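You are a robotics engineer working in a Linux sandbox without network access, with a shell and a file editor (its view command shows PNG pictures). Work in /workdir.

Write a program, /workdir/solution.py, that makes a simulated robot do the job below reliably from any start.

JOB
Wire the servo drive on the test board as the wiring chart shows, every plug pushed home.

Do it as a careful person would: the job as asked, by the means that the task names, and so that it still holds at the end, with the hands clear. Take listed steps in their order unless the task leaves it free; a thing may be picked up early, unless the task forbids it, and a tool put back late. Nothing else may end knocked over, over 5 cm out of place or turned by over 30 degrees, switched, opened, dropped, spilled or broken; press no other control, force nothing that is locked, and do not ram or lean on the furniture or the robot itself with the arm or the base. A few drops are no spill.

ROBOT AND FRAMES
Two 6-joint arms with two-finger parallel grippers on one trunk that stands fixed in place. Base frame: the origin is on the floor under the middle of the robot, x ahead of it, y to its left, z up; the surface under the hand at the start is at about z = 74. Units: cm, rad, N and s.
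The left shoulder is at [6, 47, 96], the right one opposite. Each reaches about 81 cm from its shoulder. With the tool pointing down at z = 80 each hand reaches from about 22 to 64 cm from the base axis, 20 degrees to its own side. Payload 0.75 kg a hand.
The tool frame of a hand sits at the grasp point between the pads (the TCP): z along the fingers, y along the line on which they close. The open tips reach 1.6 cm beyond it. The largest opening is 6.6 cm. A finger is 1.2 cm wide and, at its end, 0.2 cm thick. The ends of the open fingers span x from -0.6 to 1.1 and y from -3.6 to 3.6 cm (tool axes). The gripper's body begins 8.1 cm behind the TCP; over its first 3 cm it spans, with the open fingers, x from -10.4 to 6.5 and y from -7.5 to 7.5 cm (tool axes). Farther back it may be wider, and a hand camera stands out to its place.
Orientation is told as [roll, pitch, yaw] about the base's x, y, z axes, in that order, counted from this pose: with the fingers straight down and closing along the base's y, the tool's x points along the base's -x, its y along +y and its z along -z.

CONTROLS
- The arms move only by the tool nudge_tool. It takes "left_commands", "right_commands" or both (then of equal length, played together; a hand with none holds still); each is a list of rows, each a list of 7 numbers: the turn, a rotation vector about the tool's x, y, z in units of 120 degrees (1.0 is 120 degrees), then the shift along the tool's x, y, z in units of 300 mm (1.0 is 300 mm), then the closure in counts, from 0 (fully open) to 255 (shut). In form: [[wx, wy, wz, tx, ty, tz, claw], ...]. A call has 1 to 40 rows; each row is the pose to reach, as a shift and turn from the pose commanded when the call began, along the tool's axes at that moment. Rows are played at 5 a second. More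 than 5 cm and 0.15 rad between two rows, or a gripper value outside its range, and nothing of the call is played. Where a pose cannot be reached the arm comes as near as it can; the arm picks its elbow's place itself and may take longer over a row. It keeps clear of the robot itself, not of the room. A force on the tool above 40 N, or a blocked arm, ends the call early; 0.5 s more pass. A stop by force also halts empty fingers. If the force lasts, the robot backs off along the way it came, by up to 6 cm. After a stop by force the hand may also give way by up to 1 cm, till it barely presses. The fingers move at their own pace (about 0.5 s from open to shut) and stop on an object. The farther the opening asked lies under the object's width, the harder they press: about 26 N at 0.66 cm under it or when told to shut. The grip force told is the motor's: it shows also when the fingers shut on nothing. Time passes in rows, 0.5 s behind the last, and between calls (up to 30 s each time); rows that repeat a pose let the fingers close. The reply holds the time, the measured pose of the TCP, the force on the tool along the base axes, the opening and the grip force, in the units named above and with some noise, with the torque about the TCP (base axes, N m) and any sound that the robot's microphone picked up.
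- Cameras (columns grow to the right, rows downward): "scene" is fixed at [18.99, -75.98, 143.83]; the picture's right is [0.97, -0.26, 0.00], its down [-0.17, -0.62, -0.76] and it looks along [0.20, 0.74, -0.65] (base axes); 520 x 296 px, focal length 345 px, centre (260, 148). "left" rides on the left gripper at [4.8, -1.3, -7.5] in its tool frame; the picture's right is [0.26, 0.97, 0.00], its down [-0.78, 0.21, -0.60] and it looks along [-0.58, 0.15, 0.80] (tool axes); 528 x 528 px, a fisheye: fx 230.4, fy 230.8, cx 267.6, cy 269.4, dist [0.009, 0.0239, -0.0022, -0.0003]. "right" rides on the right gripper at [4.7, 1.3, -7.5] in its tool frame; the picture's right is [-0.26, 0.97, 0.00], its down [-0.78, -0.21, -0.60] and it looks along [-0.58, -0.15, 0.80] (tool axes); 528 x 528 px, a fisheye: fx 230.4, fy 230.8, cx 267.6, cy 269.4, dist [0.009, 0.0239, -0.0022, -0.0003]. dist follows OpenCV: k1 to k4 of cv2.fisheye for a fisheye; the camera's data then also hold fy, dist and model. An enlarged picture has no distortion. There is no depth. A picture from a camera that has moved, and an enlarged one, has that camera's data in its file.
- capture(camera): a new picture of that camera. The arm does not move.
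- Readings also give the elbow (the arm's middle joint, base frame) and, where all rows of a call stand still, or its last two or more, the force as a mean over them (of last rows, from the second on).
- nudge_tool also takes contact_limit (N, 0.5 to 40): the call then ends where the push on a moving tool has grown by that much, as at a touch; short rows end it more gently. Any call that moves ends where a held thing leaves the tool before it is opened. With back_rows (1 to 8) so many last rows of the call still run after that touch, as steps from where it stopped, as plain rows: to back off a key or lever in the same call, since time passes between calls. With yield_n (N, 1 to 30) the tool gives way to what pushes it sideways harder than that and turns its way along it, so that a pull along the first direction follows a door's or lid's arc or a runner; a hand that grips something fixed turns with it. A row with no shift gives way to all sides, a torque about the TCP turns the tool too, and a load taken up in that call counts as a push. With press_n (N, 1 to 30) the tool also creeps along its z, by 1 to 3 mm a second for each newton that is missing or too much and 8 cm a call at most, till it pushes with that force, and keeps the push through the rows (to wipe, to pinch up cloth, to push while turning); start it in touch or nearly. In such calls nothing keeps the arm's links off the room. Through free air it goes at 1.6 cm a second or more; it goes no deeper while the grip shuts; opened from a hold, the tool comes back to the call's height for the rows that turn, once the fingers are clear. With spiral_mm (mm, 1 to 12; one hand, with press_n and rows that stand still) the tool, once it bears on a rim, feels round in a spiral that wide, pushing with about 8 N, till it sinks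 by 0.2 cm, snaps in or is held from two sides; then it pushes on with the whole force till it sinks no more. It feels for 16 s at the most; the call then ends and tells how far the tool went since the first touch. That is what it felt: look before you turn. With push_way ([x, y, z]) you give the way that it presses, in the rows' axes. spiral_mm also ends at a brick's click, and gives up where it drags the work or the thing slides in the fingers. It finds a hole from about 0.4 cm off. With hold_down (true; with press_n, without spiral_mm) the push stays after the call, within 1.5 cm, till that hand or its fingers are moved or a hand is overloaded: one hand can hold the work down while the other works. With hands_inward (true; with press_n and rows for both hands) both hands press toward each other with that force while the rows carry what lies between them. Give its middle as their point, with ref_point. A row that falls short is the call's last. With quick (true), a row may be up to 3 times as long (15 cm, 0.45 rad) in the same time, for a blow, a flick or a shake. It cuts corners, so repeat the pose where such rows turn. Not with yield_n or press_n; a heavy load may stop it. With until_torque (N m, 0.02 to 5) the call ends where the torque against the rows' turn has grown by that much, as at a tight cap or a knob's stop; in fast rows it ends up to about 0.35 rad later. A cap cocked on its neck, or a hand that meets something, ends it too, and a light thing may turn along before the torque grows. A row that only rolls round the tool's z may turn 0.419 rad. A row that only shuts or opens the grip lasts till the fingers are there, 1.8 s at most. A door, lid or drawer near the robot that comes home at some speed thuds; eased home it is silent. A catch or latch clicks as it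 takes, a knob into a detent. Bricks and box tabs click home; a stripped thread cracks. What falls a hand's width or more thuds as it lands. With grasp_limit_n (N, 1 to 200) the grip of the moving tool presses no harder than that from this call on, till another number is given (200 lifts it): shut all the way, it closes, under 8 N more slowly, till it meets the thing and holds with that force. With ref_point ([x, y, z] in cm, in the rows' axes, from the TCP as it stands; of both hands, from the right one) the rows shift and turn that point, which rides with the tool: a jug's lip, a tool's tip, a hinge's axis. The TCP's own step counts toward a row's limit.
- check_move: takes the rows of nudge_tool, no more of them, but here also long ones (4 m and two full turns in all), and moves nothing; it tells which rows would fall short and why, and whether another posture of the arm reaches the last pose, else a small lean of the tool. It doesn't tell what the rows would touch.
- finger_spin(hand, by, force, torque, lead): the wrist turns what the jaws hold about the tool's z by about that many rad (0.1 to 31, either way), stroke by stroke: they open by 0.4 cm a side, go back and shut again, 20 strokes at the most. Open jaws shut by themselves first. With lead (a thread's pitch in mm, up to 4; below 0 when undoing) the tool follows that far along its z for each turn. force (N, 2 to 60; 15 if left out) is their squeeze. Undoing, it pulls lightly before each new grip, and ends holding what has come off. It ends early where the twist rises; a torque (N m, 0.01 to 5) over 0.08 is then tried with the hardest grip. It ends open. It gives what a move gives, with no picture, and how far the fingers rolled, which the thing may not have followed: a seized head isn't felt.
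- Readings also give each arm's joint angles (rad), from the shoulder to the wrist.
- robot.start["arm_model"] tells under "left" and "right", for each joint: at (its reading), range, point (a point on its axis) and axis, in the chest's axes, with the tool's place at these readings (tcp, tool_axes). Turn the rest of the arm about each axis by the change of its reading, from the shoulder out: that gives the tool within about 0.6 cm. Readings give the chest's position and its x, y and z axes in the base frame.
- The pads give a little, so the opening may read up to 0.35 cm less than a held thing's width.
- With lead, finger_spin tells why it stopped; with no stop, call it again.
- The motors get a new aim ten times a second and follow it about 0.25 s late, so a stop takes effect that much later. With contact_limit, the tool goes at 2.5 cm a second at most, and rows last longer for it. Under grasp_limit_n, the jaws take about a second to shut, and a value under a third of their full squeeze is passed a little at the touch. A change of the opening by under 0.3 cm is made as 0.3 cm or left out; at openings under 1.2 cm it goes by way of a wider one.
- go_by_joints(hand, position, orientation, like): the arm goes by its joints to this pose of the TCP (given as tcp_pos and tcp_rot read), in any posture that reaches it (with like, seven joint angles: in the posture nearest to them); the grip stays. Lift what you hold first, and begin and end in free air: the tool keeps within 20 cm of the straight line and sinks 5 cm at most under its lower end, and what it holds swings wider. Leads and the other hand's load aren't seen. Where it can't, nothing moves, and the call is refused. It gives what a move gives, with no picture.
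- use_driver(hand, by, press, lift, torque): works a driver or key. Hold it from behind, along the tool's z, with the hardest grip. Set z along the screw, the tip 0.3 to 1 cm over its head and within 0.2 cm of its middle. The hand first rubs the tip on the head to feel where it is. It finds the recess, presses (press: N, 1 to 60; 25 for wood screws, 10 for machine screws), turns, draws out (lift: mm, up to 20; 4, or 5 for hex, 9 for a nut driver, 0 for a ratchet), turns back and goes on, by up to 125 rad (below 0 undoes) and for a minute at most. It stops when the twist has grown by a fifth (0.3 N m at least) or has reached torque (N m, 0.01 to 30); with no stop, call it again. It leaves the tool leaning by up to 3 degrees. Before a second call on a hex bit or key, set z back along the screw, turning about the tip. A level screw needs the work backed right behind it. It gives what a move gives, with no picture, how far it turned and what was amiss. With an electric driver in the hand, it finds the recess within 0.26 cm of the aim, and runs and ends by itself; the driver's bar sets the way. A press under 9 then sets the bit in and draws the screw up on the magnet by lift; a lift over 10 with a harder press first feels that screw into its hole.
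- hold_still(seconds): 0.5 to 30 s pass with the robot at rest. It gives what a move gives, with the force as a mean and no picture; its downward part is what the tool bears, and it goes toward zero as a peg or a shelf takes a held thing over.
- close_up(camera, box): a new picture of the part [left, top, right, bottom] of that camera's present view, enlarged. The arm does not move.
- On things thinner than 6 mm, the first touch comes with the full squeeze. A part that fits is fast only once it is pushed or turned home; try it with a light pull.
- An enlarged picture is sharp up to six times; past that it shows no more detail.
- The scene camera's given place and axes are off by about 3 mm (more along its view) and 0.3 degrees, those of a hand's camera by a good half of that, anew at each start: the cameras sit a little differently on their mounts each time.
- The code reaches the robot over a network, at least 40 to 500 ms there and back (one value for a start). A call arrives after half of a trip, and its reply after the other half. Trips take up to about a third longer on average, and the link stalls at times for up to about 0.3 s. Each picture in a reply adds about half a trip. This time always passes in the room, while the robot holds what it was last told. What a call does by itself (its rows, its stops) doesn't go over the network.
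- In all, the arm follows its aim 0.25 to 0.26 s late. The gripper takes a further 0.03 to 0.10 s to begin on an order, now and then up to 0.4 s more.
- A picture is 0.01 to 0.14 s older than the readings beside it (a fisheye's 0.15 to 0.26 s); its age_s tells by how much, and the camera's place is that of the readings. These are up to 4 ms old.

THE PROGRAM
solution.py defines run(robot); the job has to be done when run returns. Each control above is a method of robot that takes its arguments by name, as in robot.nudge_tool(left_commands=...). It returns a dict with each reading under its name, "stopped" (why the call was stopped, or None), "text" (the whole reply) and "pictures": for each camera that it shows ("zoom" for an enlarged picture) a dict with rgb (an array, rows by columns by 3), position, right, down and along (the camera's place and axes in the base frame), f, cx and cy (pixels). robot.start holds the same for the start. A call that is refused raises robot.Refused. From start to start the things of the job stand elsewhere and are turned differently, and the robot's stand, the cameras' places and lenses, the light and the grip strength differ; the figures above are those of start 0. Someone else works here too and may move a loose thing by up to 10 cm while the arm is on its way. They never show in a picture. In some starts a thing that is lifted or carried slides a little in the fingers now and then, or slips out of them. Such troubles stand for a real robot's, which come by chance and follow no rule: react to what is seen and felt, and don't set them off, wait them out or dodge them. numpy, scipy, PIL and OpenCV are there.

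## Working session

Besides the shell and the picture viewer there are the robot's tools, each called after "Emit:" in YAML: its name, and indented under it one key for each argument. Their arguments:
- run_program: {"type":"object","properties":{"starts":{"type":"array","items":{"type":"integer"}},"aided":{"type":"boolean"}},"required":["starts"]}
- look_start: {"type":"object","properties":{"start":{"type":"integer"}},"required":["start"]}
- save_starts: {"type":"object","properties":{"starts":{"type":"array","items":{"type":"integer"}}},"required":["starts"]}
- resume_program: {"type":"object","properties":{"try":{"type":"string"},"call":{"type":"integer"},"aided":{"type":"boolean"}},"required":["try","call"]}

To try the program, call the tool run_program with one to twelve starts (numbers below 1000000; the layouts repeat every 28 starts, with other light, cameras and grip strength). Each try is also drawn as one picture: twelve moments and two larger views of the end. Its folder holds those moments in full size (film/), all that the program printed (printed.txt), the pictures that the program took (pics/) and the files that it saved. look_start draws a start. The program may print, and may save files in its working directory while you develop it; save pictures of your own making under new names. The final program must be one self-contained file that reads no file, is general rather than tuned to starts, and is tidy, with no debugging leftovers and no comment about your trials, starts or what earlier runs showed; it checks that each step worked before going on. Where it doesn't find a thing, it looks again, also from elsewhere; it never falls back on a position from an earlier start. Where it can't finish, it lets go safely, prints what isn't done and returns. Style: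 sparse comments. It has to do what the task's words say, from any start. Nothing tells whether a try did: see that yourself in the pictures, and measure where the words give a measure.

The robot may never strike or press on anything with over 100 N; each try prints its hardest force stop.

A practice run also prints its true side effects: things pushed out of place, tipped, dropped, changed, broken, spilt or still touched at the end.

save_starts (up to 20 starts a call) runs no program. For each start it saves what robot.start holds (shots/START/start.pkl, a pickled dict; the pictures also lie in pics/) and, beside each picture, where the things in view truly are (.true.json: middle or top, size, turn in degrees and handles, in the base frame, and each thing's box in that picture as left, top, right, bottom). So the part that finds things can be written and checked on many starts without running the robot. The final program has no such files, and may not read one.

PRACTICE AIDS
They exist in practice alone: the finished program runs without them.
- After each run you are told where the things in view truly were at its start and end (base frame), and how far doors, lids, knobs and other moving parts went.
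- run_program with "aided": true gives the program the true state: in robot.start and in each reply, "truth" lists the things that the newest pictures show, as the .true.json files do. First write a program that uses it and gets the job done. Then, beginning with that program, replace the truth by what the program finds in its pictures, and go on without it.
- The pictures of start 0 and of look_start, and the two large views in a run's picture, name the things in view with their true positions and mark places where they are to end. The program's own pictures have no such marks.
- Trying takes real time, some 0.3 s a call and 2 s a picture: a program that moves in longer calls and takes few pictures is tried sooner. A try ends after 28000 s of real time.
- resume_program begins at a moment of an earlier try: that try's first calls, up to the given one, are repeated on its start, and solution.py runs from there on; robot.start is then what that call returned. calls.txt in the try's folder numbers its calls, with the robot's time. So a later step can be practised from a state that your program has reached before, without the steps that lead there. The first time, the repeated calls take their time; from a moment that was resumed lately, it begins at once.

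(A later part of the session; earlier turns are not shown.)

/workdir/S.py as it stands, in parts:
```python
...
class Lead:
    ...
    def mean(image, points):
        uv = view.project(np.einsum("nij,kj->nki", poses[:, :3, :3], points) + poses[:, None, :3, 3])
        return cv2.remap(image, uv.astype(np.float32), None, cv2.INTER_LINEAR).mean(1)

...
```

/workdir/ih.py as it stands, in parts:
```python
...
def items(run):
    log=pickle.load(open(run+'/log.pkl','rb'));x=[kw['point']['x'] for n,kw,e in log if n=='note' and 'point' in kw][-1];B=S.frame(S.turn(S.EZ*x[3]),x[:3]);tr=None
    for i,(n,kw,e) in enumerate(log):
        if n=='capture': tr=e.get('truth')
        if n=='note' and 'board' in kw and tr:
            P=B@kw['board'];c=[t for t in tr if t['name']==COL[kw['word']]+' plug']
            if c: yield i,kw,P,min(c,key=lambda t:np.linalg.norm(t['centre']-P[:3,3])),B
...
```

```bash
cd /workdir; sed -n '/call 191 /,/call 233 /p' runs/019_start0/o.txt | grep -v "cost" | sed "s/\['stopped in row \([0-9]*\).*/STOP\1/" | cut -c1-150; sed -n '/call 193 /,/call 304 /p' runs/019_start2/o.txt | grep -v "cost" | sed "s/\['stopped in row \([0-9]*\).*/STOP\1/" | cut -c1-150
```

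```text
== call 191 t=365 cpu=18 home 1
PLAN yellow 4.6 right [0.6, 0, 0, -0.55, 1.3, 0.0] direct
close [-0.1  -0.14  0.03 -0.    0.02  0.01] 0.58 1.03
along [(-0.55, 0.0), (-0.1, 0.01), (-1.0, 0.01), (0.35, 0.03)]
down [ 0.07  0.08 -0.09 -0.   -0.    0.01] dz 0.04 [-7.22 -5.51  8.2 ] None
grip 1.48 None
in hand [ 0.32 -0.06 -0.15  0.   -0.03 -0.01] 0.8 4 1.48
  run [-0.43 -0.16 -0.3 ] T[-0.21  0.39 -0.21] 1 87
  run [-0.44 -0.09 -0.09] T[-0.21  0.49 -0.01] 1 87
  run [-0.46 -0.18 -0.03] T[-0.31  0.39  0.09] 1 87
  run [-0.38  0.21  0.07] T[-0.21  0.79  0.19] 1 87
  in [ 0.07 -0.01 -0.05] T[ 0.19  0.6  -0.01] 1 87
  E4 [ 0.24 -0.07 -0.07] [-15. -16.   3.] T[0.39 0.6  0.09] 1 86 
  E8 [ 0.41 -0.09 -0.07] [-19. -13.   3.] T[0.59 0.61 0.09] 1 86 
enter 8 0.41
  F15 [ 0.66 -0.14 -0.16] [-0.14 -0.15] [-8. 15. -3.] T[ 0.79  0.51 -0.11] 2 89 
  F19 [ 0.75 -0.19 -0.02] [-0.18  0.  ] [-20.   5.  -1.] T[0.79 0.51 0.09] 2 86 
  F23 [ 0.77 -0.09 -0.02] [-0.09  0.01] [ 9. 15.  3.] T[0.89 0.51 0.09] 2 85 STOP4
  F26 [ 0.79 -0.07 -0.01] [-0.06  0.02] [4. 8. 2.] T[0.89 0.51 0.09] 2 85 STOP11
  F29 [ 0.82 -0.06 -0.01] [-0.07  0.02] [5. 8. 1.] T[0.89 0.51 0.09] 2 85 STOP6
  F32 [ 0.86 -0.05  0.07] [-0.05  0.11] [ 9. 14.  0.] T[0.89 0.51 0.09] 2 85 STOP5
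  F32 [ 0.9  -0.06  0.13] [-0.06  0.15] [ 9. 13.  1.] T[0.89 0.51 0.09] 2 86 STOP6
push 32 0.86 
NB regrip
  F15 [ 0.67 -0.19 -0.24] [-0.18 -0.22] [-10.  14.  -2.] T[ 1.09  0.51 -0.01] 2 87 ['heard: snap']
push 15 0.67 SNAP
== call 233 t=449 cpu=20 home 2
== call 193 t=335 cpu=18 home 1
PLAN green -27.09 right [0.6, -0.13, 0, -0.55, 0.9, 0.0] direct
close [ 0.05 -0.06  0.01  0.   -0.   -0.01] 0.75 0.76
along [(-0.55, 0.0), (-0.1, 0.01), (-1.0, 0.01), (0.35, 0.03)]
down [ 0.22  0.05 -0.21 -0.01  0.   -0.01] dz 0.05 [-5.01 -4.79  5.5 ] None
grip 1.46 None
in hand [ 0.1   0.05 -0.02  0.   -0.05 -0.  ] 0.84 0 1.46
  run [-0.22  0.05  0.15] T[-0.02  0.02  0.5 ] -1 87
  run [-0.24  0.05 -0.03] T[-0.12  0.02  0.4 ] -0 87
  in [ 0.28  0.03 -0.08] T[0.38 0.02 0.3 ] -0 87
  E4 [ 0.34  0.01 -0.12] [-12.  -3.   4.] T[0.48 0.02 0.3 ] -1 87 
  E8 [ 0.52  0.   -0.1 ] [-15.  -3.   2.] T[0.68 0.01 0.3 ] -1 86 
enter 8 0.52
  F15 [ 0.82 -0.08  0.06] [-0.07  0.05] [-14.  -0.  -0.] T[0.88 0.01 0.4 ] -0 83 
  F19 [ 1.12 -0.09  0.17] [-0.06  0.15] [-19.  -1.  -0.] T[0.88 0.01 0.4 ] -0 83 
  F23 [ 1.53 -0.12  0.37] [-0.09  0.34] [-19.   1.  -1.] T[ 0.88 -0.09  0.4 ] 1 83 
push 23 1.53 
NB regrip
  F15 [ 0.88 -0.08  0.12] [-0.04  0.11] [-20.  -1.   0.] T[0.98 0.01 0.4 ] -0 83 
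  F19 [ 1.31 -0.11  0.35] [-0.07  0.33] [-19.   2.   1.] T[ 0.98 -0.09  0.4 ] -0 83 
  F23 [ 1.72 -0.14  0.58] [-0.09  0.54] [-19.   1.  -0.] T[ 0.98 -0.09  0.4 ] -0 83 
push 23 1.72 
NB regrip
  F15 [ 0.99 -0.12  0.27] [-0.07  0.25] [-17.   0.   0.] T[0.98 0.01 0.3 ] -0 84 
  F19 [ 1.28 -0.11  0.35] [-0.09  0.33] [-27.  -5.   4.] T[0.98 0.01 0.3 ] -0 84 
  F23 [ 1.69 -0.13  0.53] [-0.09  0.49] [-21.   1.  -1.] T[ 0.98 -0.09  0.3 ] -0 84 
push 23 1.69 
NB regrip
== call 242 t=424 cpu=21 home 1
PLAN blue -19.12 right [0.0, 0, -0.25, -0.55, 1.3, 0.0] direct
close [ 0.13  0.01  0.04  0.   -0.01 -0.  ] 0.9 0.97
along [(-0.55, 0.0), (-1.0, 0.01)]
down [-0.24 -0.04 -0.06 -0.   -0.   -0.01] dz 0.06 [ -5.12 -10.49   7.9 ] None
grip 1.46 None
in hand [-0.06  0.03  0.13  0.   -0.06  0.01] 0.66 0 1.46
  run [-0.3  -0.03  0.02] T[ 0.11 -0.05  0.3 ] -0 86
  in [ 0.12 -0.    0.01] T[0.51 0.05 0.3 ] -0 86
  E4 [ 0.17  0.01 -0.03] [-13.  -3.   3.] T[0.51 0.05 0.3 ] -0 86 
  E8 [0.28 0.02 0.01] [-19.  -3.  -0.] T[0.71 0.05 0.3 ] -0 86 
  E12 [ 0.45  0.02 -0.02] [-15.   1.  -1.] T[0.81 0.05 0.3 ] -0 86 
enter 12 0.45
  F15 [0.58 0.   0.14] [0.   0.15] [-19.   1.   1.] T[0.91 0.05 0.4 ] 1 82 
  F19 [0.61 0.01 0.16] [-0.    0.18] [-20.   5.  -2.] T[0.91 0.05 0.4 ] 1 81 
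  F23 [0.61 0.05 0.2 ] [0.04 0.22] [-5. -4.  6.] T[0.91 0.05 0.4 ] 1 81 STOP11
  F26 [0.61 0.05 0.21] [0.04 0.23] [-1. -2.  6.] T[0.91 0.05 0.4 ] 1 81 STOP5
  F29 [0.62 0.05 0.22] [0.04 0.24] [-2. -1.  6.] T[0.91 0.05 0.5 ] 2 81 STOP5
  F32 [0.63 0.05 0.23] [0.04 0.25] [-2. -2.  6.] T[0.91 0.05 0.5 ] 2 81 STOP5
  F32 [0.63 0.05 0.24] [0.04 0.26] [-6. -5.  6.] T[0.91 0.05 0.5 ] 2 81 STOP5
push 32 0.63 
NB regrip
  F15 [0.52 0.   0.01] [-0.02  0.03] [-10.   5.   0.] T[0.91 0.05 0.5 ] 2 81 
  F19 [ 0.53 -0.01  0.  ] [-0.03  0.02] [-26.   1.  -2.] T[0.91 0.05 0.5 ] 2 81 
  F23 [0.51 0.02 0.03] [0.   0.05] [-5. -4.  6.] T[0.91 0.05 0.5 ] 2 81 STOP4
  F26 [ 0.53 -0.    0.01] [-0.02  0.03] [-34.   2. -10.] T[0.91 0.05 0.5 ] 2 80 
  F29 [0.5  0.02 0.04] [0.01 0.06] [-5. -2.  6.] T[0.91 0.05 0.5 ] 2 80 STOP3
  F32 [0.51 0.03 0.06] [0.02 0.08] [-5. -4.  6.] T[0.91 0.05 0.5 ] 2 80 STOP6
  F32 [0.52 0.04 0.06] [0.03 0.08] [-4. -3.  7.] T[0.91 0.05 0.5 ] 2 80 STOP4
push 32 0.51 
NB regrip
  F15 [ 0.52  0.09 -0.02] [ 0.06 -0.01] [-13.   5.   2.] T[0.91 0.05 0.4 ] 1 81 
  F19 [ 0.52  0.07 -0.03] [ 0.05 -0.01] [-19.   7.   0.] T[0.91 0.05 0.4 ] 1 81 
  F23 [0.56 0.08 0.02] [0.05 0.04] [-22.   5.   0.] T[0.91 0.05 0.5 ] 1 80 
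  F26 [0.53 0.1  0.05] [0.08 0.07] [-6. -5.  7.] T[0.91 0.05 0.5 ] 1 80 STOP3
  F29 [0.53 0.09 0.07] [0.07 0.09] [-4. -3.  7.] T[0.91 0.05 0.5 ] 1 80 STOP5
  F32 [0.53 0.1  0.07] [0.08 0.09] [-5. -4.  7.] T[0.91 0.05 0.5 ] 1 80 STOP6
  F32 [0.53 0.11 0.08] [0.08 0.1 ] [-5. -4.  6.] T[0.91 0.05 0.5 ] 1 79 STOP6
push 32 0.53 
NB regrip
== call 304 t=536 cpu=23 home 1
```

```bash
cd /workdir && cat > z8.py <<'E'
import sys,re,glob,numpy as np,collections
np.set_printoptions(precision=2,suppress=True,linewidth=200)
G=collections.defaultdict(lambda:collections.defaultdict(list));allr=[]
for run in sorted(glob.glob(f'runs/{sys.argv[1]}_*')):
    for l in open(run+'/o.txt'):
        if l.startswith('PLAN'): w=l.split();col,y,hand=w[1:4];lean=float(w[4].strip('[,'));k=0
        if l.startswith('push'): k+=1
        if l.startswith('  run'): r=[float(x) for x in re.findall(r'-?\d+\.?\d*',l)]
        if l.startswith('  F') and k==0 and y!='-35.53' and 'snap' not in l and 'stopped' not in l:
            n=[float(x) for x in re.findall(r'-?\d+\.?\d*',l.split("['")[0])]
            if len(n)>=14 and 0.15<n[1]<1.0:
                G[(col in('black','yellow'),hand,lean>0.45)][n[0]].append((n[1],n[5],n[13]-r[7],n[11]-r[5]-(n[3]-r[2]),n[9]-r[3]-(n[1]-r[0]),n[6],n[8]));allr.append((n[0],n[5]-r[2],n[13]-r[7],n[1]))
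for k,g in sorted(G.items()):
    print(k,'depth gripz dtilt true-read z, x  fx fz')
    for F in (3,9,15,21,27):
        if g[F]: print('  ',F,len(g[F]),np.mean(g[F],0))
a=np.array(allr);print(np.linalg.lstsq(np.c_[a[:,0],a[:,1],a[:,3],np.ones(len(a))],a[:,2],rcond=None)[0])
E
python3 z8.py 018
```

```text
(False, 'left', False) depth gripz dtilt true-read z, x  fx fz
   3 8 [  0.23   0.02  -0.12   0.04   0.   -13.     2.  ]
   9 9 [  0.52   0.05  -0.11   0.04  -0.02 -20.67   1.11]
   15 7 [  0.73   0.06  -1.     0.04  -0.05 -24.71   1.14]
   21 2 [  0.86   0.02   0.     0.04  -0.04 -22.5    1.  ]
(False, 'left', True) depth gripz dtilt true-read z, x  fx fz
   3 2 [  0.28   0.    -0.5    0.11   0.01 -12.5    3.  ]
   9 3 [  0.55   0.02  -0.33   0.07   0.05 -12.     1.67]
   15 2 [  0.71   0.04  -0.5    0.06   0.03 -22.     1.  ]
   21 1 [  0.75   0.04   0.     0.04  -0.04 -22.     3.  ]
(False, 'right', False) depth gripz dtilt true-read z, x  fx fz
   3 27 [  0.23   0.01  -0.3    0.03  -0.03 -11.93   2.7 ]
   9 37 [  0.45   0.02  -0.14   0.03  -0.03 -15.51   1.14]
   15 33 [  0.69   0.03  -0.67   0.03  -0.04 -24.27   0.79]
   21 15 [  0.77   0.03  -1.87   0.04  -0.05 -30.13   0.87]
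   27 3 [  0.85   0.1   -3.33   0.02  -0.12 -35.67   1.33]
(False, 'right', True) depth gripz dtilt true-read z, x  fx fz
   3 3 [  0.24   0.03   0.33   0.02  -0.01 -11.     3.  ]
   9 4 [  0.5    0.06  -0.5    0.01  -0.03 -15.25   1.  ]
   15 4 [  0.77   0.06  -0.75   0.01  -0.02 -24.25   1.  ]
(True, 'left', False) depth gripz dtilt true-read z, x  fx fz
   3 21 [  0.22  -0.04  -0.67   0.02   0.   -12.86   2.76]
   9 30 [  0.37  -0.03  -0.7    0.02  -0.01 -16.8    1.23]
   15 31 [  0.5   -0.02  -0.94   0.03  -0.03 -23.23   0.58]
   21 19 [  0.63  -0.02  -1.42   0.03  -0.05 -31.53  -0.58]
   27 6 [  0.69  -0.01  -2.33   0.04  -0.05 -35.33  -3.  ]
(True, 'left', True) depth gripz dtilt true-read z, x  fx fz
   3 2 [  0.24  -0.09  -0.5    0.08  -0.01 -12.     4.5 ]
   9 3 [  0.43  -0.05   0.33   0.07  -0.04 -17.33   2.33]
   15 1 [  0.83  -0.07  -1.     0.08  -0.07 -22.     1.  ]
(True, 'right', False) depth gripz dtilt true-read z, x  fx fz
   3 2 [ 0.23 -0.07 -1.   -0.01 -0.04 -6.    4.5 ]
   9 5 [  0.41  -0.1    0.4    0.04  -0.05 -20.     0.4 ]
   15 5 [  0.54  -0.12   0.4    0.08  -0.08 -22.4    1.  ]
   21 4 [  0.64  -0.09  -0.25   0.06  -0.06 -29.    -3.5 ]
(True, 'right', True) depth gripz dtilt true-read z, x  fx fz
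   3 1 [  0.17  -0.01  -1.     0.    -0.04 -18.     2.  ]
   9 2 [  0.3   -0.08   0.    -0.02  -0.03 -20.5    2.  ]
   15 2 [  0.52  -0.1    0.    -0.01  -0.05 -19.5    1.5 ]
   21 1 [  0.51  -0.03  -1.    -0.06  -0.09 -32.    -6.  ]
   27 1 [  0.52  -0.01  -2.     0.04  -0.1  -23.    -4.  ]
[-0.07 -0.    0.19  0.15]
```

```bash
cd /workdir && wc -l src/*.py && cat src/a_core.py src/b_arm.py
```

```text
  357 src/a_core.py
  189 src/b_arm.py
   70 src/c_outline.py
  181 src/d_plugs.py
   31 src/e_chart.py
  157 src/f_plan.py
  297 src/g_job.py
 1282 total
"""Wires the servo drive: reads the chart, picks up each plug and pushes it into its labelled socket.

All work is done in the board frame (cm): the origin is the middle socket of the control box,
x points into the sockets, y to the left and z up.
"""
import base64
import zlib

import cv2
import numpy as np
from scipy.spatial.transform import Rotation

SIDE = {"left": 1, "right": -1}
OTHER = {"left": "right", "right": "left"}
EX, EY, EZ = np.eye(3)
TABLE = -4.2
TABLE_IN_BASE = 74.0

SOCKETS = [("POWER", 25.87), ("SENSOR", 20.87), ("POWER", 9.2), ("SENSOR", 4.6), ("LAMP", 0.0),
           ("KEYS", -4.6), ("PEDAL", -9.2), ("PEDAL", -19.12), ("KEYS", -27.09), ("LAMP", -35.53)]
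HOLES = {"POWER": (1.93, 0.99), "SENSOR": (1.33, 0.79), "LAMP": (0.7,), "KEYS": (1.09,), "PEDAL": (1.09,)}

# The lettering of the five labels, 84 x 28 pixels each.
LETTERING = (
@WORDS@
)
WORDS = dict(zip(HOLES, np.frombuffer(zlib.decompress(base64.b64decode(LETTERING)), np.uint8)
                 .reshape(5, 28, 84).astype(np.float32) / 3))


# ---------------------------------------------------------------- geometry

def turn(vector):
    return cv2.Rodrigues(np.asarray(vector, float))[0]


def turn_of(R):
    return Rotation.from_matrix(R).as_rotvec()


def unit(v):
    return v / (np.linalg.norm(v, axis=-1, keepdims=True) + 1e-12)


def wrap(angle):
    return (angle + np.pi) % (2 * np.pi) - np.pi


def frame(R, p):
    T = np.eye(4)
    T[:3, :3], T[:3, 3] = R, p
    return T


def inverse(T):
    return frame(T[:3, :3].T, -T[:3, :3].T @ T[:3, 3])


def apply(T, points):
    return np.asarray(points, float) @ T[:3, :3].T + T[:3, 3]


def shifted(T, by):
    return frame(T[:3, :3], T[:3, 3] + by)


def stepped(T, step):
    """T moved by a shift and a rotation vector along its own axes."""
    return T @ frame(turn(step[3:]), step[:3])


def step_between(A, B):
    D = inverse(A) @ B
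    return np.r_[D[:3, 3], turn_of(D[:3, :3])]


DOWN = np.diag([-1.0, 1.0, -1.0])


def tool_pose(position, yaw=0.0, lean=0.0):
    """Fingers down, leaning forward by lean, with the camera behind them."""
    return frame(turn(EZ * yaw) @ turn(-EY * lean) @ DOWN, position)


def links(hand, q):
    """Shoulder, elbow, wrist and the tool's frame, in the base frame."""
    s = SIDE[hand]
    shoulder = np.array([6.0, 47.0 * s, 96.0])
    R = turn(-EZ * s * q[0]) @ turn(EY * q[1])
    elbow = shoulder + R @ [6.0, 0.0, 30.0]
    R = R @ turn(EY * (q[2] - np.pi / 2))
    wrist = elbow + 30.0 * R[:, 0]
    R = R @ turn(-EX * s * q[3]) @ turn(EY * q[4]) @ turn(-EX * s * q[5])
    return shoulder, elbow, wrist, frame(R @ turn(EY * np.pi / 2), wrist + 19.97 * R[:, 0])


def forward(hand, q):
    return links(hand, q)[3]


def joints_for(hand, T):
    """Joint angles with the elbow up and the wrist bent down; None beyond reach."""
    s = SIDE[hand]
    w = T[:3, 3] - 19.97 * T[:3, 2] - [6.0, 47.0 * s, 96.0]
    upper, crook, d = np.hypot(6, 30), np.arctan2(6, 30), np.linalg.norm(w)
    if not 3.0 < d < upper + 29.99:
        return None
    q0 = -s * np.arctan2(w[1], w[0])
    q1 = np.arctan2(np.hypot(w[0], w[1]), w[2]) - np.arccos((upper ** 2 + d * d - 900) / (2 * upper * d)) - crook
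    q2 = np.pi - np.arccos((upper ** 2 + 900 - d * d) / (60 * upper)) + crook
    M = (turn(-EZ * s * q0) @ turn(EY * (q1 + q2 - np.pi / 2))).T @ T[:3, :3] @ turn(-EY * np.pi / 2)
    return np.array([q0, q1, q2, -s * np.arctan2(M[1, 0], -M[2, 0]), np.arccos(np.clip(M[0, 0], -1, 1)),
                     -s * np.arctan2(M[0, 1], M[0, 2])])


def slopes(function, x, h=1e-4):
    f = function(x)
    return f, np.stack([(function(x + h * e) - f) / h for e in np.eye(len(x))], -1)


def read_joints(reply, hand):
    return np.array(reply[hand + "_joint angles"])[[0, 1, 3, 4, 5, 6]]


def read_pose(reply, hand):
    return frame(Rotation.from_euler("xyz", reply[hand + "_tcp_rot"]).as_matrix() @ DOWN, reply[hand + "_tcp_pos"])


# ---------------------------------------------------------------- pictures

class View:
    """A picture of a hand camera with its lens; T is the camera's frame on the board."""

    def __init__(self, picture, hand, q, opening=0.0):
        self.rgb, self.hand, self.q, self.opening = np.ascontiguousarray(picture["rgb"]), hand, q, opening
        u, _, v = np.linalg.svd(np.array([picture["right"], picture["down"], picture["along"]], float).T)
        self.read = frame(u @ v, picture["position"])
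        self.f = np.array([picture["f"], picture.get("fy", picture["f"])])
        self.c = np.array([picture["cx"], picture["cy"]]) - 0.5
        self.k = np.array(picture["dist"]) if picture.get("model") == "fisheye" else None
        self.T = self.seat = self.maps = None

    def stretch(self, angle):
        a = angle * angle
        return 1 + a * (self.k[0] + a * (self.k[1] + a * (self.k[2] + a * self.k[3])))

    def pixels(self, X):
        """Pixels of points given in the camera's own frame."""
        if self.k is None:
            return X[..., :2] / np.maximum(X[..., 2:], 1e-3) * self.f + self.c
        r = np.hypot(X[..., 0], X[..., 1]) + 1e-9
        angle = np.minimum(np.arctan2(r, X[..., 2]), 1.6)
        return X[..., :2] * (angle * self.stretch(angle) / r)[..., None] * self.f + self.c

    def project(self, points, T=None):
        return self.pixels(apply(inverse(self.T if T is None else T), points))

    def shows(self, uv):
        size = np.array(self.rgb.shape[1::-1])
        inside = ((uv > 1) & (uv < size - 2)).all(-1)
        return inside if self.k is None else inside & (np.linalg.norm(uv - size / 2, axis=-1) < 0.49 * size[0])

    def past_fingers(self, points):
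        """Which points of the board frame the fingers leave in sight."""
        eye = self.seat[:3, 3]
        ray = apply(self.seat @ inverse(self.T), points) - eye
        at = eye + ray * (1.6 - eye[2]) / np.maximum(ray[..., 2:], 1e-3)
        return (at[..., 0] > 1.5) | ((np.abs(at[..., 1]) < self.opening / 2 - 0.5) & (at[..., 0] > -5))

    def sample(self, points, image=None):
        uv = self.project(points).astype(np.float32)
        return cv2.remap(self.rgb if image is None else image, uv, None, cv2.INTER_CUBIC), self.shows(uv)


def grid(corner, right, down, columns, rows, pitch):
    v, u = (np.mgrid[:rows, :columns] + 0.5) * pitch
    return np.asarray(corner, float) + u[..., None] * right + v[..., None] * down


def peak(score):
    """Best score and its place (column, row), to a fraction of a pixel; None at the border."""
    _, best, _, (u, v) = cv2.minMaxLoc(score)
    if not (0 < u < score.shape[1] - 1 and 0 < v < score.shape[0] - 1):
        return best, None
    fine = [0.5 * (a - c) / min(a - 2 * b + c, -1e-9) for a, b, c in (score[v, u - 1:u + 2], score[v - 1:v + 2, u])]
    return best, np.array([u, v]) + fine


def match(image, template):
    score = cv2.matchTemplate(image, template, cv2.TM_CCOEFF_NORMED)
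    return np.nan_to_num(score, nan=0.0, posinf=0.0, neginf=0.0)


# ---------------------------------------------------------------- the board

PITCH = 0.05


def socket_print(word):
    """Label and hole as they appear on a unit's face: y from 2.5 to -2.5, z from 3 to -1.4."""
    P = grid((0, 2.5, 3.0), -EY, -EZ, 100, 88, PITCH)
    y, z, size = np.abs(P[..., 1]), np.abs(P[..., 2]), HOLES[word]
    outside = np.hypot(y, z) - size[0] / 2 if len(size) == 1 else np.maximum(y - size[0] / 2, z - size[1] / 2)
    ink = np.clip(0.5 - outside / PITCH, 0, 1).astype(np.float32)
    ink[8:36, 8:92] = WORDS[word]
    return 1 - ink


PRINTS = {word: socket_print(word) for word in HOLES}
PATCHES = [(7, 8, 43, 28), (50, 8, 43, 28), (24, 44, 52, 32)]


def grey_of(view):
    return cv2.cvtColor(view.rgb, cv2.COLOR_RGB2GRAY).astype(np.float32)


def find_marks(view, reach, least=0.8):
    """Label halves and holes near where the view's pose puts them: board points and their pixels."""
    grey, n = grey_of(view), int(round(reach / PITCH))
    points, seen, names = [], [], []
    for index, (word, y) in enumerate(SOCKETS):
        centre = np.array([0.0, y, 1.0])
        uv = view.project([centre, centre + 0.1 * EY, centre + 0.1 * EZ])
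        blur = 0.1 / (np.linalg.norm(uv[1:] - uv[0], axis=1) + 1e-9) / PITCH
        if not view.shows(uv[0]) or view.T[0, 3] > -1 or blur.max() > 6:
            continue
        model = cv2.GaussianBlur(PRINTS[word], (0, 0), 0.7 * blur[0] + 0.2, sigmaY=0.7 * blur[1] + 0.2)
        corner = np.array([0, y + 2.5 + n * PITCH, 3 + n * PITCH])
        flat, inside = view.sample(grid(corner, -EY, -EZ, 100 + 2 * n, 88 + 2 * n, PITCH), grey)
        for part, (u, v, w, h) in enumerate(PATCHES):
            if not inside[v + n:v + n + h, u + n:u + n + w].all():
                continue
            best, at = peak(match(flat[v:v + h + 2 * n, u:u + w + 2 * n], model[v:v + h, u:u + w]))
            if at is not None and best > (least + 0.1 if part == 2 else least):
                point = np.array([0, y + 2.5 - (u + w / 2) * PITCH, 3 - (v + h / 2) * PITCH])
                points.append(point)
                seen.append(view.project(point - np.r_[0, at - n] * PITCH))
                names.append((index, part))
    return np.array(points), np.array(seen), names


def search_board(view):
    """Score and base-frame pose (x, y, z, yaw) of the board; the view's T is in the base frame."""
    pitch, grey = 0.125, grey_of(view)
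    small = {word: cv2.GaussianBlur(cv2.resize(image, (40, 35), interpolation=cv2.INTER_AREA), (0, 0), 0.8)[2:31, 2:38]
             for word, image in PRINTS.items()}
    height, found = TABLE_IN_BASE - TABLE, (0.0, None)
    for x in np.arange(37.0, 64.0, 0.75):
        for yaw in np.arange(-0.15, 0.16, 0.05):
            right = -turn(EZ * yaw) @ EY
            corner = np.array([x, -5, height + 5.75]) - 60 * right
            flat, inside = view.sample(grid(corner, right, -EZ, 1040, 77, pitch), grey)
            flat[~inside] = 0
            flat += np.float32(2) * (np.indices(flat.shape).sum(0) % 2)
            scores = {word: cv2.dilate(np.maximum(match(flat, image) - 0.45, 0), np.ones((5, 5)))
                      for word, image in small.items()}
            total = sum(scores[word][:, int((26 - y) / pitch):][:, :500] for word, y in SOCKETS)
            _, best, _, (u, v) = cv2.minMaxLoc(total)
            best -= 0.02 * abs(v - 24)
            if best > found[0]:
                origin = corner + (u * pitch + 2.25 + 26) * right
                found = (best, np.array([origin[0], origin[1], height + (24 - v) * pitch, yaw]))
    return found


class Calibration:
    """Kalman filter over the board's pose and, for each arm, its joint offsets and its camera's seat."""

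    PART = {"left": slice(4, 16), "right": slice(16, 28)}

    def __init__(self):
        arm = [0.02, 0.012, 0.012, 0.035, 0.035, 0.035] + [0.3] * 3 + [0.004] * 3
        self.x = np.r_[48.0, -6.0, TABLE_IN_BASE - TABLE, 0.0, np.zeros(24)]
        self.P = np.diag(np.r_[3.0, 3.0, 0.05, 0.08, arm, arm] ** 2)

    def board(self, x=None):
        x = self.x if x is None else x
        return frame(turn(EZ * x[3]), x[:3])

    def offsets(self, hand):
        return self.x[self.PART[hand]][:6]

    def true(self, hand, q, read, x=None):
        """Where a frame that rides on the hand truly is on the board."""
        x = self.x if x is None else x
        return inverse(self.board(x)) @ forward(hand, q + x[self.PART[hand]][:6]) @ inverse(forward(hand, q)) @ read

    def camera(self, view, x=None):
        x = self.x if x is None else x
        return stepped(self.true(view.hand, view.q, view.read, x), x[self.PART[view.hand]][6:])

    def joints(self, hand, T):
        q = joints_for(hand, self.board() @ T)
        return None if q is None else q - self.offsets(hand)

    def fit(self, view, points, seen, softness):
        """State, covariance, camera pose and pixel errors that explain one picture's marks."""
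        prior = np.r_[self.x, np.zeros(6)]
        spread = np.diag(np.r_[np.zeros(28), [0.04] * 3, [0.0012] * 3] ** 2)
        spread[:28, :28] = self.P
        weight, x = np.linalg.inv(spread), prior.copy()
        used = np.r_[0:4, self.PART[view.hand], 28:34]

        def place(values):
            state = x.copy()
            state[used] = values
            return stepped(self.camera(view, state), state[28:])

        for soft in softness:
            error, part = slopes(lambda values: (view.project(points, place(values)) - seen).ravel(), x[used])
            J = np.zeros((len(error), 34))
            J[:, used] = part
            w = np.repeat(1 / (1 + (error.reshape(-1, 2) ** 2).sum(1) / soft ** 2), 2) / (0.6 * soft) ** 2
            H = J.T @ (J * w[:, None]) + weight
            x = x - np.linalg.solve(H, J.T @ (w * error) + weight @ (x - prior))
        T = place(x[used])
        return x[:28], np.linalg.inv(H)[:28, :28], T, np.linalg.norm(view.project(points, T) - seen, axis=1)

    def doubt(self, view):
        """How far from their predicted places the marks may lie, in cm."""
        T = self.camera(view)
        y = np.clip(T[1, 3] + np.array([-15, 0, 15]), -36, 26)
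        points = apply(inverse(T), np.c_[np.zeros(3), y, np.ones(3)])
        _, J = slopes(lambda x: apply(self.camera(view, x), points).ravel(), self.x)
        return 3 * np.sqrt(np.diag(J @ self.P @ J.T).max())

    def observe(self, view, learn=True, start=None):
        """Sets the view's pose from the labels that it shows; returns the marks that agree with it."""
        view.T = self.camera(view) if start is None else start
        reach, scale = np.clip(self.doubt(view) + 0.25, 0.4, 1.6), view.f[0] / 230
        for radius, softness in ((reach, (12, 6, 3, 1.5, 0.8)), (0.25, (3, 1.5, 0.8, 0.5, 0.4))):
            points, seen, names = find_marks(view, radius)
            if len(names) < 3:
                view.T = self.camera(view)
                return []
            x, P, view.T, error = self.fit(view, points, seen, np.array(softness) * np.sqrt(scale))
        good = [name for name, e in zip(names, error) if e < 0.8 * scale]
        if len(good) < max(3, 0.6 * len(names)):
            view.T = self.camera(view)
            return []
        if learn and len(good) >= 5:
            self.x, self.P = x, P
        return good

    def acquire(self, view):
        """Finds the board in an arm's first picture of it."""
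        view.T = view.read
        score, pose = search_board(view)
        if score < 1.0:
            return False
        if self.P[0, 0] > 8:
            self.x[[0, 1, 3]] = pose[[0, 1, 3]]
        return len(self.observe(view, start=inverse(self.board(pose)) @ view.read)) >= 8

    def set_seat(self, hand, shift):
        at = self.PART[hand].start + 6 + np.arange(3)
        self.x[at], self.P[at, at] = shift, 0.04 ** 2
# ---------------------------------------------------------------- arms

ROW_SHIFT, ROW_TURN = 4.6, 0.14
JOINT_LOW = np.array([-2.9, -1.7, 0.42, -2.9, 0.09, -2.95])
JOINT_HIGH = np.array([2.9, 1.19, 2.95, 2.9, 2.12, 2.95])
STIFFNESS = np.array([100.0, 250.0, 270.0, 100.0, 230.0, 16.0])
OPEN = 6.6


class Trouble(Exception):
    """A step did not work and has to be tried anew."""


def claw_for(opening):
    return float(np.clip(255 * (1 - opening / OPEN), 0, 255))


def blend(A, B, share):
    return frame(turn(share * turn_of(B[:3, :3] @ A[:3, :3].T)) @ A[:3, :3], A[:3, 3] + share * (B[:3, 3] - A[:3, 3]))


def heading(T):
    """The yaw of a tool pose."""
    return np.arctan2(-T[0, 1], T[1, 1])


def line(A, B, shift, angle):
    step = step_between(A, B)
    n = int(max(1, np.ceil(np.linalg.norm(step[:3]) / shift), np.ceil(np.linalg.norm(step[3:]) / angle)))
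    return [blend(A, B, k / n) for k in range(1, n + 1)]


class Arm:
    """Moves one arm in the board frame, leading each joint by the lag that its friction causes."""

    def __init__(self, robot, hand, calibration):
        self.robot, self.hand, self.cal, self.side = robot, hand, calibration, SIDE[hand]
        self.partner = None
        self.lose_aim(robot.start)
        self.claw = 0.0
        self.way = np.ones(6)
        self.gains = np.ones(3)
        self.last = None
        self.snapped = False

    def lose_aim(self, reply):
        """After a stop the commanded pose is only roughly known, till the next jump."""
        self.reply, self.aim, self.aim_known = reply, read_pose(reply, self.hand), False
        self.goal = self.farthest = self.joints()

    def take(self, reply):
        self.reply = reply
        self.snapped |= "snap" in reply["text"]
        if reply["stopped"]:
            self.lose_aim(reply)
            self.partner.lose_aim(reply)
        return reply["stopped"]

    def joints(self):
        rough, fine = read_joints(self.reply, self.hand), joints_for(self.hand, read_pose(self.reply, self.hand))
        return fine if fine is not None and np.abs(fine - rough).max() < 0.02 else rough

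    def pose(self):
        return self.cal.true(self.hand, self.joints(), read_pose(self.reply, self.hand))

    def width(self):
        return self.reply[self.hand + "_gripper_width"]

    def force(self):
        return self.cal.board()[:3, :3].T @ np.array(self.reply[self.hand + "_ft_force"])

    def reaches(self, T, spare=0.0):
        q = self.cal.joints(self.hand, T)
        return q is not None and (q > JOINT_LOW + spare).all() and (q < JOINT_HIGH - spare).all()

    def near(self, P):
        """A quick test that rules out what is far beyond this arm's reach."""
        return np.linalg.norm(apply(self.cal.board(), P[:3, 3])[:2] - [6.0, 47.0 * self.side]) < 75

    def lag(self, q, way):
        """How far each joint stops from its command after moving up (way 1) or down (way -1)."""
        shoulder, _, wrist, _ = links(self.hand, q)
        lifting = 0.0009 * np.linalg.norm((wrist - shoulder)[:2])
        return np.where(way > 0, [-0.003, 0.003, -0.003, -0.002, -0.003, -0.002],
                        [0.003, lifting, 0.013, 0.004, 0.004, 0.002])

    def play(self, aims, **options):
        """Plays commanded poses of the base frame; returns why the robot stopped early, if it did."""
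        poses, last = [], self.aim
        for aim in aims:
            poses += line(last, aim, ROW_SHIFT, ROW_TURN)
            last = aim
        for k in range(0, len(poses), 40):
            steps = [step_between(self.aim, T) for T in poses[k:k + 40]]
            rows = [[*map(float, s[3:] / (2 * np.pi / 3)), *map(float, s[:3] / 30), self.claw] for s in steps]
            if self.take(self.robot.nudge_tool(**{self.hand + "_commands": rows}, **options)):
                return self.reply["stopped"]
            self.aim = poses[k:k + 40][-1]
        return None

    def command(self, T):
        q = self.cal.joints(self.hand, T)
        if q is None:
            raise Trouble("a pose is out of reach")
        ahead = (q - self.farthest) * self.way
        self.way = np.where(ahead < -0.005, -self.way, self.way)
        self.farthest = np.where((ahead > 0) | (ahead < -0.005), q, self.farthest)
        self.goal = q
        return q - self.lag(q, self.way)

    def move(self, *poses, shift=2.6, angle=0.11, settle=1, **options):
        path, last = [], self.cal.true(self.hand, self.goal, forward(self.hand, self.goal))
        for T in poses:
            path += line(last, T, shift, angle)
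            last = T
        return self.play([forward(self.hand, self.command(T)) for T in path + [last] * settle], **options)

    def bear(self, T, point, forces, rocking=False):
        """Holds the tool at T while it pushes on that point with one force after the other."""
        q, tip = self.cal.joints(self.hand, T), apply(inverse(T), point)
        if q is None:
            raise Trouble("a pose is out of reach")
        self.goal = self.farthest = q
        _, J = slopes(lambda angles: apply(forward(self.hand, angles), tip) / 100, q)
        lag = (self.lag(q, self.way) + self.lag(q, -self.way)) / 2 if rocking else self.lag(q, self.way)
        bends = np.asarray(forces) @ self.cal.board()[:3, :3].T @ J / STIFFNESS
        return self.play([forward(self.hand, q - lag + bend) for bend in bends])

    def route(self, A, B):
        """Poses from A to B with the wrist on a straight line, turning the way that the joints allow."""
        wrists = [apply(T, -19.97 * EZ) for T in (A, B)]
        short = wrap(heading(B) - heading(A))
        for swing in (short, short - 2 * np.pi * np.sign(short)):
            unturned = frame(turn(-EZ * swing) @ B[:3, :3], B[:3, 3])
            n = int(max(2, abs(swing) / 0.1, np.linalg.norm(wrists[1] - wrists[0]) / 2.5))
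            path = []
            for share in np.arange(n + 1) / n:
                R = turn(EZ * swing * share) @ blend(A, unturned, share)[:3, :3]
                path.append(frame(R, wrists[0] + share * (wrists[1] - wrists[0]) + 19.97 * R[:, 2]))
            joints = [self.cal.joints(self.hand, T) for T in path]
            if all(q is not None for q in joints) and np.abs(np.diff(joints, axis=0)).max() < 1:
                return path[1:]
        raise Trouble("no way to the next pose")

    def travel(self, T, height, **options):
        """Goes to T by way of that height."""
        self.regain_aim()
        here = self.pose()
        A, B = (shifted(P, EZ * max(height - P[2, 3], 0)) for P in (here, T))
        stopped = self.move(A, *self.route(A, B), T, shift=3.5, angle=0.13, **options)
        if stopped:
            raise Trouble(stopped)

    def jump(self, T):
        """Goes by joints to a pose in free air, which also makes the commanded pose known."""
        q = self.cal.joints(self.hand, T)
        if q is None:
            raise Trouble("a pose is out of reach")
        aim = forward(self.hand, q)
        if not self.take(self.robot.go_by_joints(
                hand=self.hand, position=aim[:3, 3].tolist(), like=np.insert(q, 2, 0.0).tolist(),
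                orientation=Rotation.from_matrix(aim[:3, :3] @ DOWN).as_euler("xyz").tolist())):
            self.aim, self.aim_known = aim, True
            self.goal = self.farthest = self.joints()

    def regain_aim(self):
        if not self.aim_known:
            self.jump(shifted(self.pose(), EZ))

    def grip(self, opening, **options):
        self.claw = claw_for(opening)
        return self.play([self.aim] * 2, **options)

    def look(self, centre=None, half=60):
        """A new picture, or an enlarged one of the square around that pixel."""
        if centre is None:
            picture = self.robot.capture(camera=self.hand)["pictures"][self.hand]
        else:
            u, v = (int(c) for c in np.clip(centre, half, 528 - half))
            box = [u - half, v - half, u + half, v + half]
            picture = self.robot.close_up(camera=self.hand, box=box)["pictures"]["zoom"]
        view = View(picture, self.hand, self.joints(), self.width())
        view.T = self.cal.camera(view)
        view.seat = inverse(self.pose()) @ view.T
        gains = table_gains(view) if centre is None else None
        self.gains = self.gains if gains is None else gains
        view.maps = colour_maps(view.rgb, self.gains)
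        self.last = view if centre is None else self.last
        return view
```

```bash
cd /workdir && cat src/f_plan.py
```

```text
# ---------------------------------------------------------------- planning

HIGH = 7.0
LEAN = [0.6]
PLATFORM_FRONT, PLATFORM_TOP = 18.7, 86.0
# What stands on the board: least x, least y, greatest y and top.
FIXTURES = [(-0.15, -39.0, 31.0, 3.5), (1.5, -13.0, 31.0, 5.4), (3.3, -38.0, -26.0, 15.2),
            (14.0, -45.0, 45.0, 30.0)]
FINGER = np.array([(x, y, z) for z, thick in zip(np.linspace(1.6, -5, 8), (0.1, 0.7, 1.3, 1.6, 1.9, 2.2, 2.5, 2.6))
                   for x in (0.1 - 0.364 * (1.6 - z), 1.0 + 0.333 * (1.6 - z)) for y in (0, thick)])
HAND = np.array([(x, y, -7.3) for x in (-2, 2) for y in np.linspace(-7.6, 7.6, 11)]
                + [(x, y, z) for x, z in ((6.6, -7), (-7, -9), (-10.3, -9.6), (-11.3, -12)) for y in (-2.6, 0, 2.6)])


class Grip:
    """How the fingers take a plug: leaning along it, tilted round it, turned, and where along its body."""

    def __init__(self, lean, tilt=0.0, twist=0.0, along=-0.55, play=1.3, gap=0.0):
        self.lean, self.tilt, self.twist, self.along, self.play, self.gap = lean, tilt, twist, along, play, gap

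    def changed(self, **values):
        return Grip(**{**vars(self), **values})

    def cost(self):
        return abs(self.lean - LEAN[0]) + 3 * abs(self.tilt) + 2 * abs(np.sin(self.twist))

    def offset(self, lead):
        """The tool's frame on the plug once the fingers have squared it."""
        sin, cos = np.sin(self.lean), np.cos(self.lean)
        lowest = self.gap - lead.height / 2 + (lead.width + self.play) / 2 * abs(np.sin(self.tilt))
        up = 1.6 * cos + sin + lowest / np.cos(self.tilt)
        way = np.sign(np.cos(self.twist))
        return tool_pose([self.along - way * (up * sin - 0.55) / cos, 0, up], np.pi * (way < 0), self.lean)

    def on(self, lead, P):
        """The tool's pose to take the plug that lies at P."""
        turned = turn(EZ * (bearing(P) + np.arctan(np.tan(self.twist)))) @ turn(EX * self.tilt)
        return frame(turned, P[:3, 3]) @ self.offset(lead)


GRIPS = sorted((Grip(lean, tilt, twist, play=0.9 if tilt else 1.3) for lean in (0.3, 0.38, 0.47, 0.15, 0.6, 0.72, 0.0)
                for tilt in (0, 0.13, -0.13, 0.25, -0.25, 0.38, -0.38) for twist in (0, 0.25, -0.25)), key=Grip.cost)
REVERSED = [grip.changed(twist=np.pi) for grip in GRIPS if not grip.twist and grip.lean < 0.5]


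class Planner:
    """Tells which poses and grips are within reach and clear of the furniture."""

    def __init__(self, calibration):
        self.cal, self.leads = calibration, []

    def spot(self, x, base_y, z):
        B = self.cal.board()
        return np.array([x, (base_y - B[1, 3] - B[1, 0] * x) / B[1, 1], z])

    def fits(self, arm, T, opening, own=None):
        if not arm.reaches(T, 0.03):
            return False
        finger = FINGER + EY * opening / 2
        points = np.r_[finger, finger * [1, -1, 1], HAND]
        x, y, z = apply(T, points).T
        plugs = [(-5.5, at - lead.width / 2 - 0.3, at + lead.width / 2 + 0.3, 1.1)
                 for lead in self.leads for at in lead.home if at != own]
        if any(((x > front) & (y > low) & (y < high) & (z < top)).any() for front, low, high, top in FIXTURES + plugs):
            return False
        read = apply(forward(arm.hand, self.cal.joints(arm.hand, T)), points)
        return z.min() > TABLE - 0.4 and not ((read[:, 0] < PLATFORM_FRONT) & (read[:, 2] < PLATFORM_TOP)).any()

    def can_take(self, arm, lead, P, grip):
        T = grip.on(lead, P)
        return self.fits(arm, T, lead.width + grip.play) and arm.reaches(shifted(T, EZ * (HIGH - T[2, 3])))

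    def roll_for(self, arm, lead, y, offset):
        """How far to roll a round plug so that the wrist stays bent at the socket; None if the hand doesn't fit there."""
        for roll in (0.0,) if lead.flat else (0.0, 0.15 * arm.side, 0.3 * arm.side):
            poses = [plugged(y, depth, z) @ rolled(roll) @ offset for depth, z in ((TIP, 0), (-2.5, 0), (0, HIGH))]
            if all(self.fits(arm, T, lead.width + 0.8, y) and self.cal.joints(arm.hand, T)[4] > 0.25 for T in poses):
                return roll
        return None

    def can_plug(self, arm, lead, y, grip):
        return self.roll_for(arm, lead, y, grip.offset(lead)) is not None

    def direct(self, arm, lead, P, y, grips=GRIPS):
        """The best grip with which this arm can both take the plug and push it into the socket at y."""
        if not arm.near(P) or not arm.near(plugged(y)):
            return None
        for grip in sorted(grips, key=Grip.cost):
            if self.can_take(arm, lead, P, grip) and self.can_plug(arm, lead, y, grip):
                return grip
        return None

    def relay(self, arms, lead, P, y, room):
        """Arm, grip and a free place on the table from which the plug can then be plugged in."""
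        plain = [grip for grip in GRIPS if not grip.tilt and not grip.twist]
        takers = [(arm, [grip for grip in plain if self.can_plug(arm, lead, y, grip)]) for arm in arms]
        givers = [(arm, grip) for grip in GRIPS + REVERSED for arm in arms
                  if arm.near(P) and self.can_take(arm, lead, P, grip)]
        givers = list({(arm.hand, grip.lean, grip.twist > 3): (arm, grip) for arm, grip in givers[::-1]}.values())
        givers.sort(key=lambda giver: giver[1].cost() + 2 * (giver[1].twist > 3))
        places = []
        for x in np.arange(-21.0, -7.0, 1.5):
            for base_y in np.arange(-16.0, 16.1, 2.0):
                for yaw in np.arange(-3, 4) * np.pi / 6:
                    Q = lead.lying(*self.spot(x, base_y, 0)[:2], yaw)
                    boot = apply(Q, -2.5 * EX)
                    if all(np.linalg.norm(boot - [-4, at, 0]) < lead.length - 5 for at in lead.home):
                        cost = (0.03 * np.linalg.norm(Q[:2, 3] - P[:2, 3]) + 0.6 * abs(wrap(yaw - bearing(P)))
                                - room(Q) + 2 * (np.linalg.norm(Q[:2, 3] - P[:2, 3]) < 3))
                        places.append((cost, Q))
        for _, Q in sorted(places, key=lambda place: place[0]) if givers else ():
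            if any(all(self.direct(arm, lead, shifted(Q, -EY * arm.side * spare), y, grips) for spare in (3, 0))
                   for arm, grips in takers):
                for arm, grip in givers:
                    if self.fits(arm, Q @ grip.offset(lead), lead.width + 1.3) and arm.reaches(
                            shifted(Q @ grip.offset(lead), EZ * 9)):
                        return arm, grip, Q
        return None


class Survey:
    """What lies on the table: each lead's loose plugs, and a map of each colour."""

    PITCH = 0.25
    AREA = grid((-0.4, 37.8, TABLE + 0.3), -EY, -EX, 322, 104, PITCH)

    def __init__(self, views, leads):
        self.maps = {colour: np.zeros(self.AREA.shape[:2], np.float32) for colour in COLOURS}
        nearest = np.full(self.AREA.shape[:2], np.inf)
        for view in views:
            distance = np.linalg.norm(self.AREA - view.T[:3, 3], axis=-1)
            use = view.shows(view.project(self.AREA)) & view.past_fingers(self.AREA) & (distance < nearest)
            nearest[use] = distance[use]
            for colour in COLOURS:
                self.maps[colour][use] = view.sample(self.AREA, view.maps[colour])[0][use]
            for lead in leads:
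                for y in lead.home:
                    outline = view.project(apply(plugged(y), np.r_[1.2 * lead.body, BOOT]))
                    if view.shows(outline).all():
                        cv2.fillConvexPoly(view.maps[lead.colour], cv2.convexHull(outline.astype(np.int32)), 0)
        taken = cv2.GaussianBlur(np.max(list(self.maps.values()), axis=0), (0, 0), 0.7) > 0.45
        self.space = self.PITCH * cv2.distanceTransform((~taken).astype(np.uint8), cv2.DIST_L2, 3)
        self.plugs = {lead: distinct([found for view in views for found in find_plugs(view, lead)])[:len(lead.free())]
                      for lead in leads if lead.free()}

    def at(self, image, points):
        cells = np.rint((self.AREA[0, 0, :2] - points[:, :2]) / self.PITCH).astype(int)
        return image[tuple(np.clip(cells, 0, np.array(image.shape) - 1).T)]

    def room(self, P):
        """How free the table is where a plug would lie at P, from 0 to 3."""
        space = np.minimum(self.at(self.space, apply(P, patch(np.arange(-2.5, 2.6), [0]))), 3)
        return (space.min() + space.mean()) / 2

    def clutter(self, lead, P):
        others = np.max([image for colour, image in self.maps.items() if colour != lead.colour], axis=0)
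        return ramp(self.at(others, apply(P, patch(np.arange(-1.5, 2.1, 0.25), np.arange(-2, 2.1, 0.25)))), 0.3, 0.7).mean()
```

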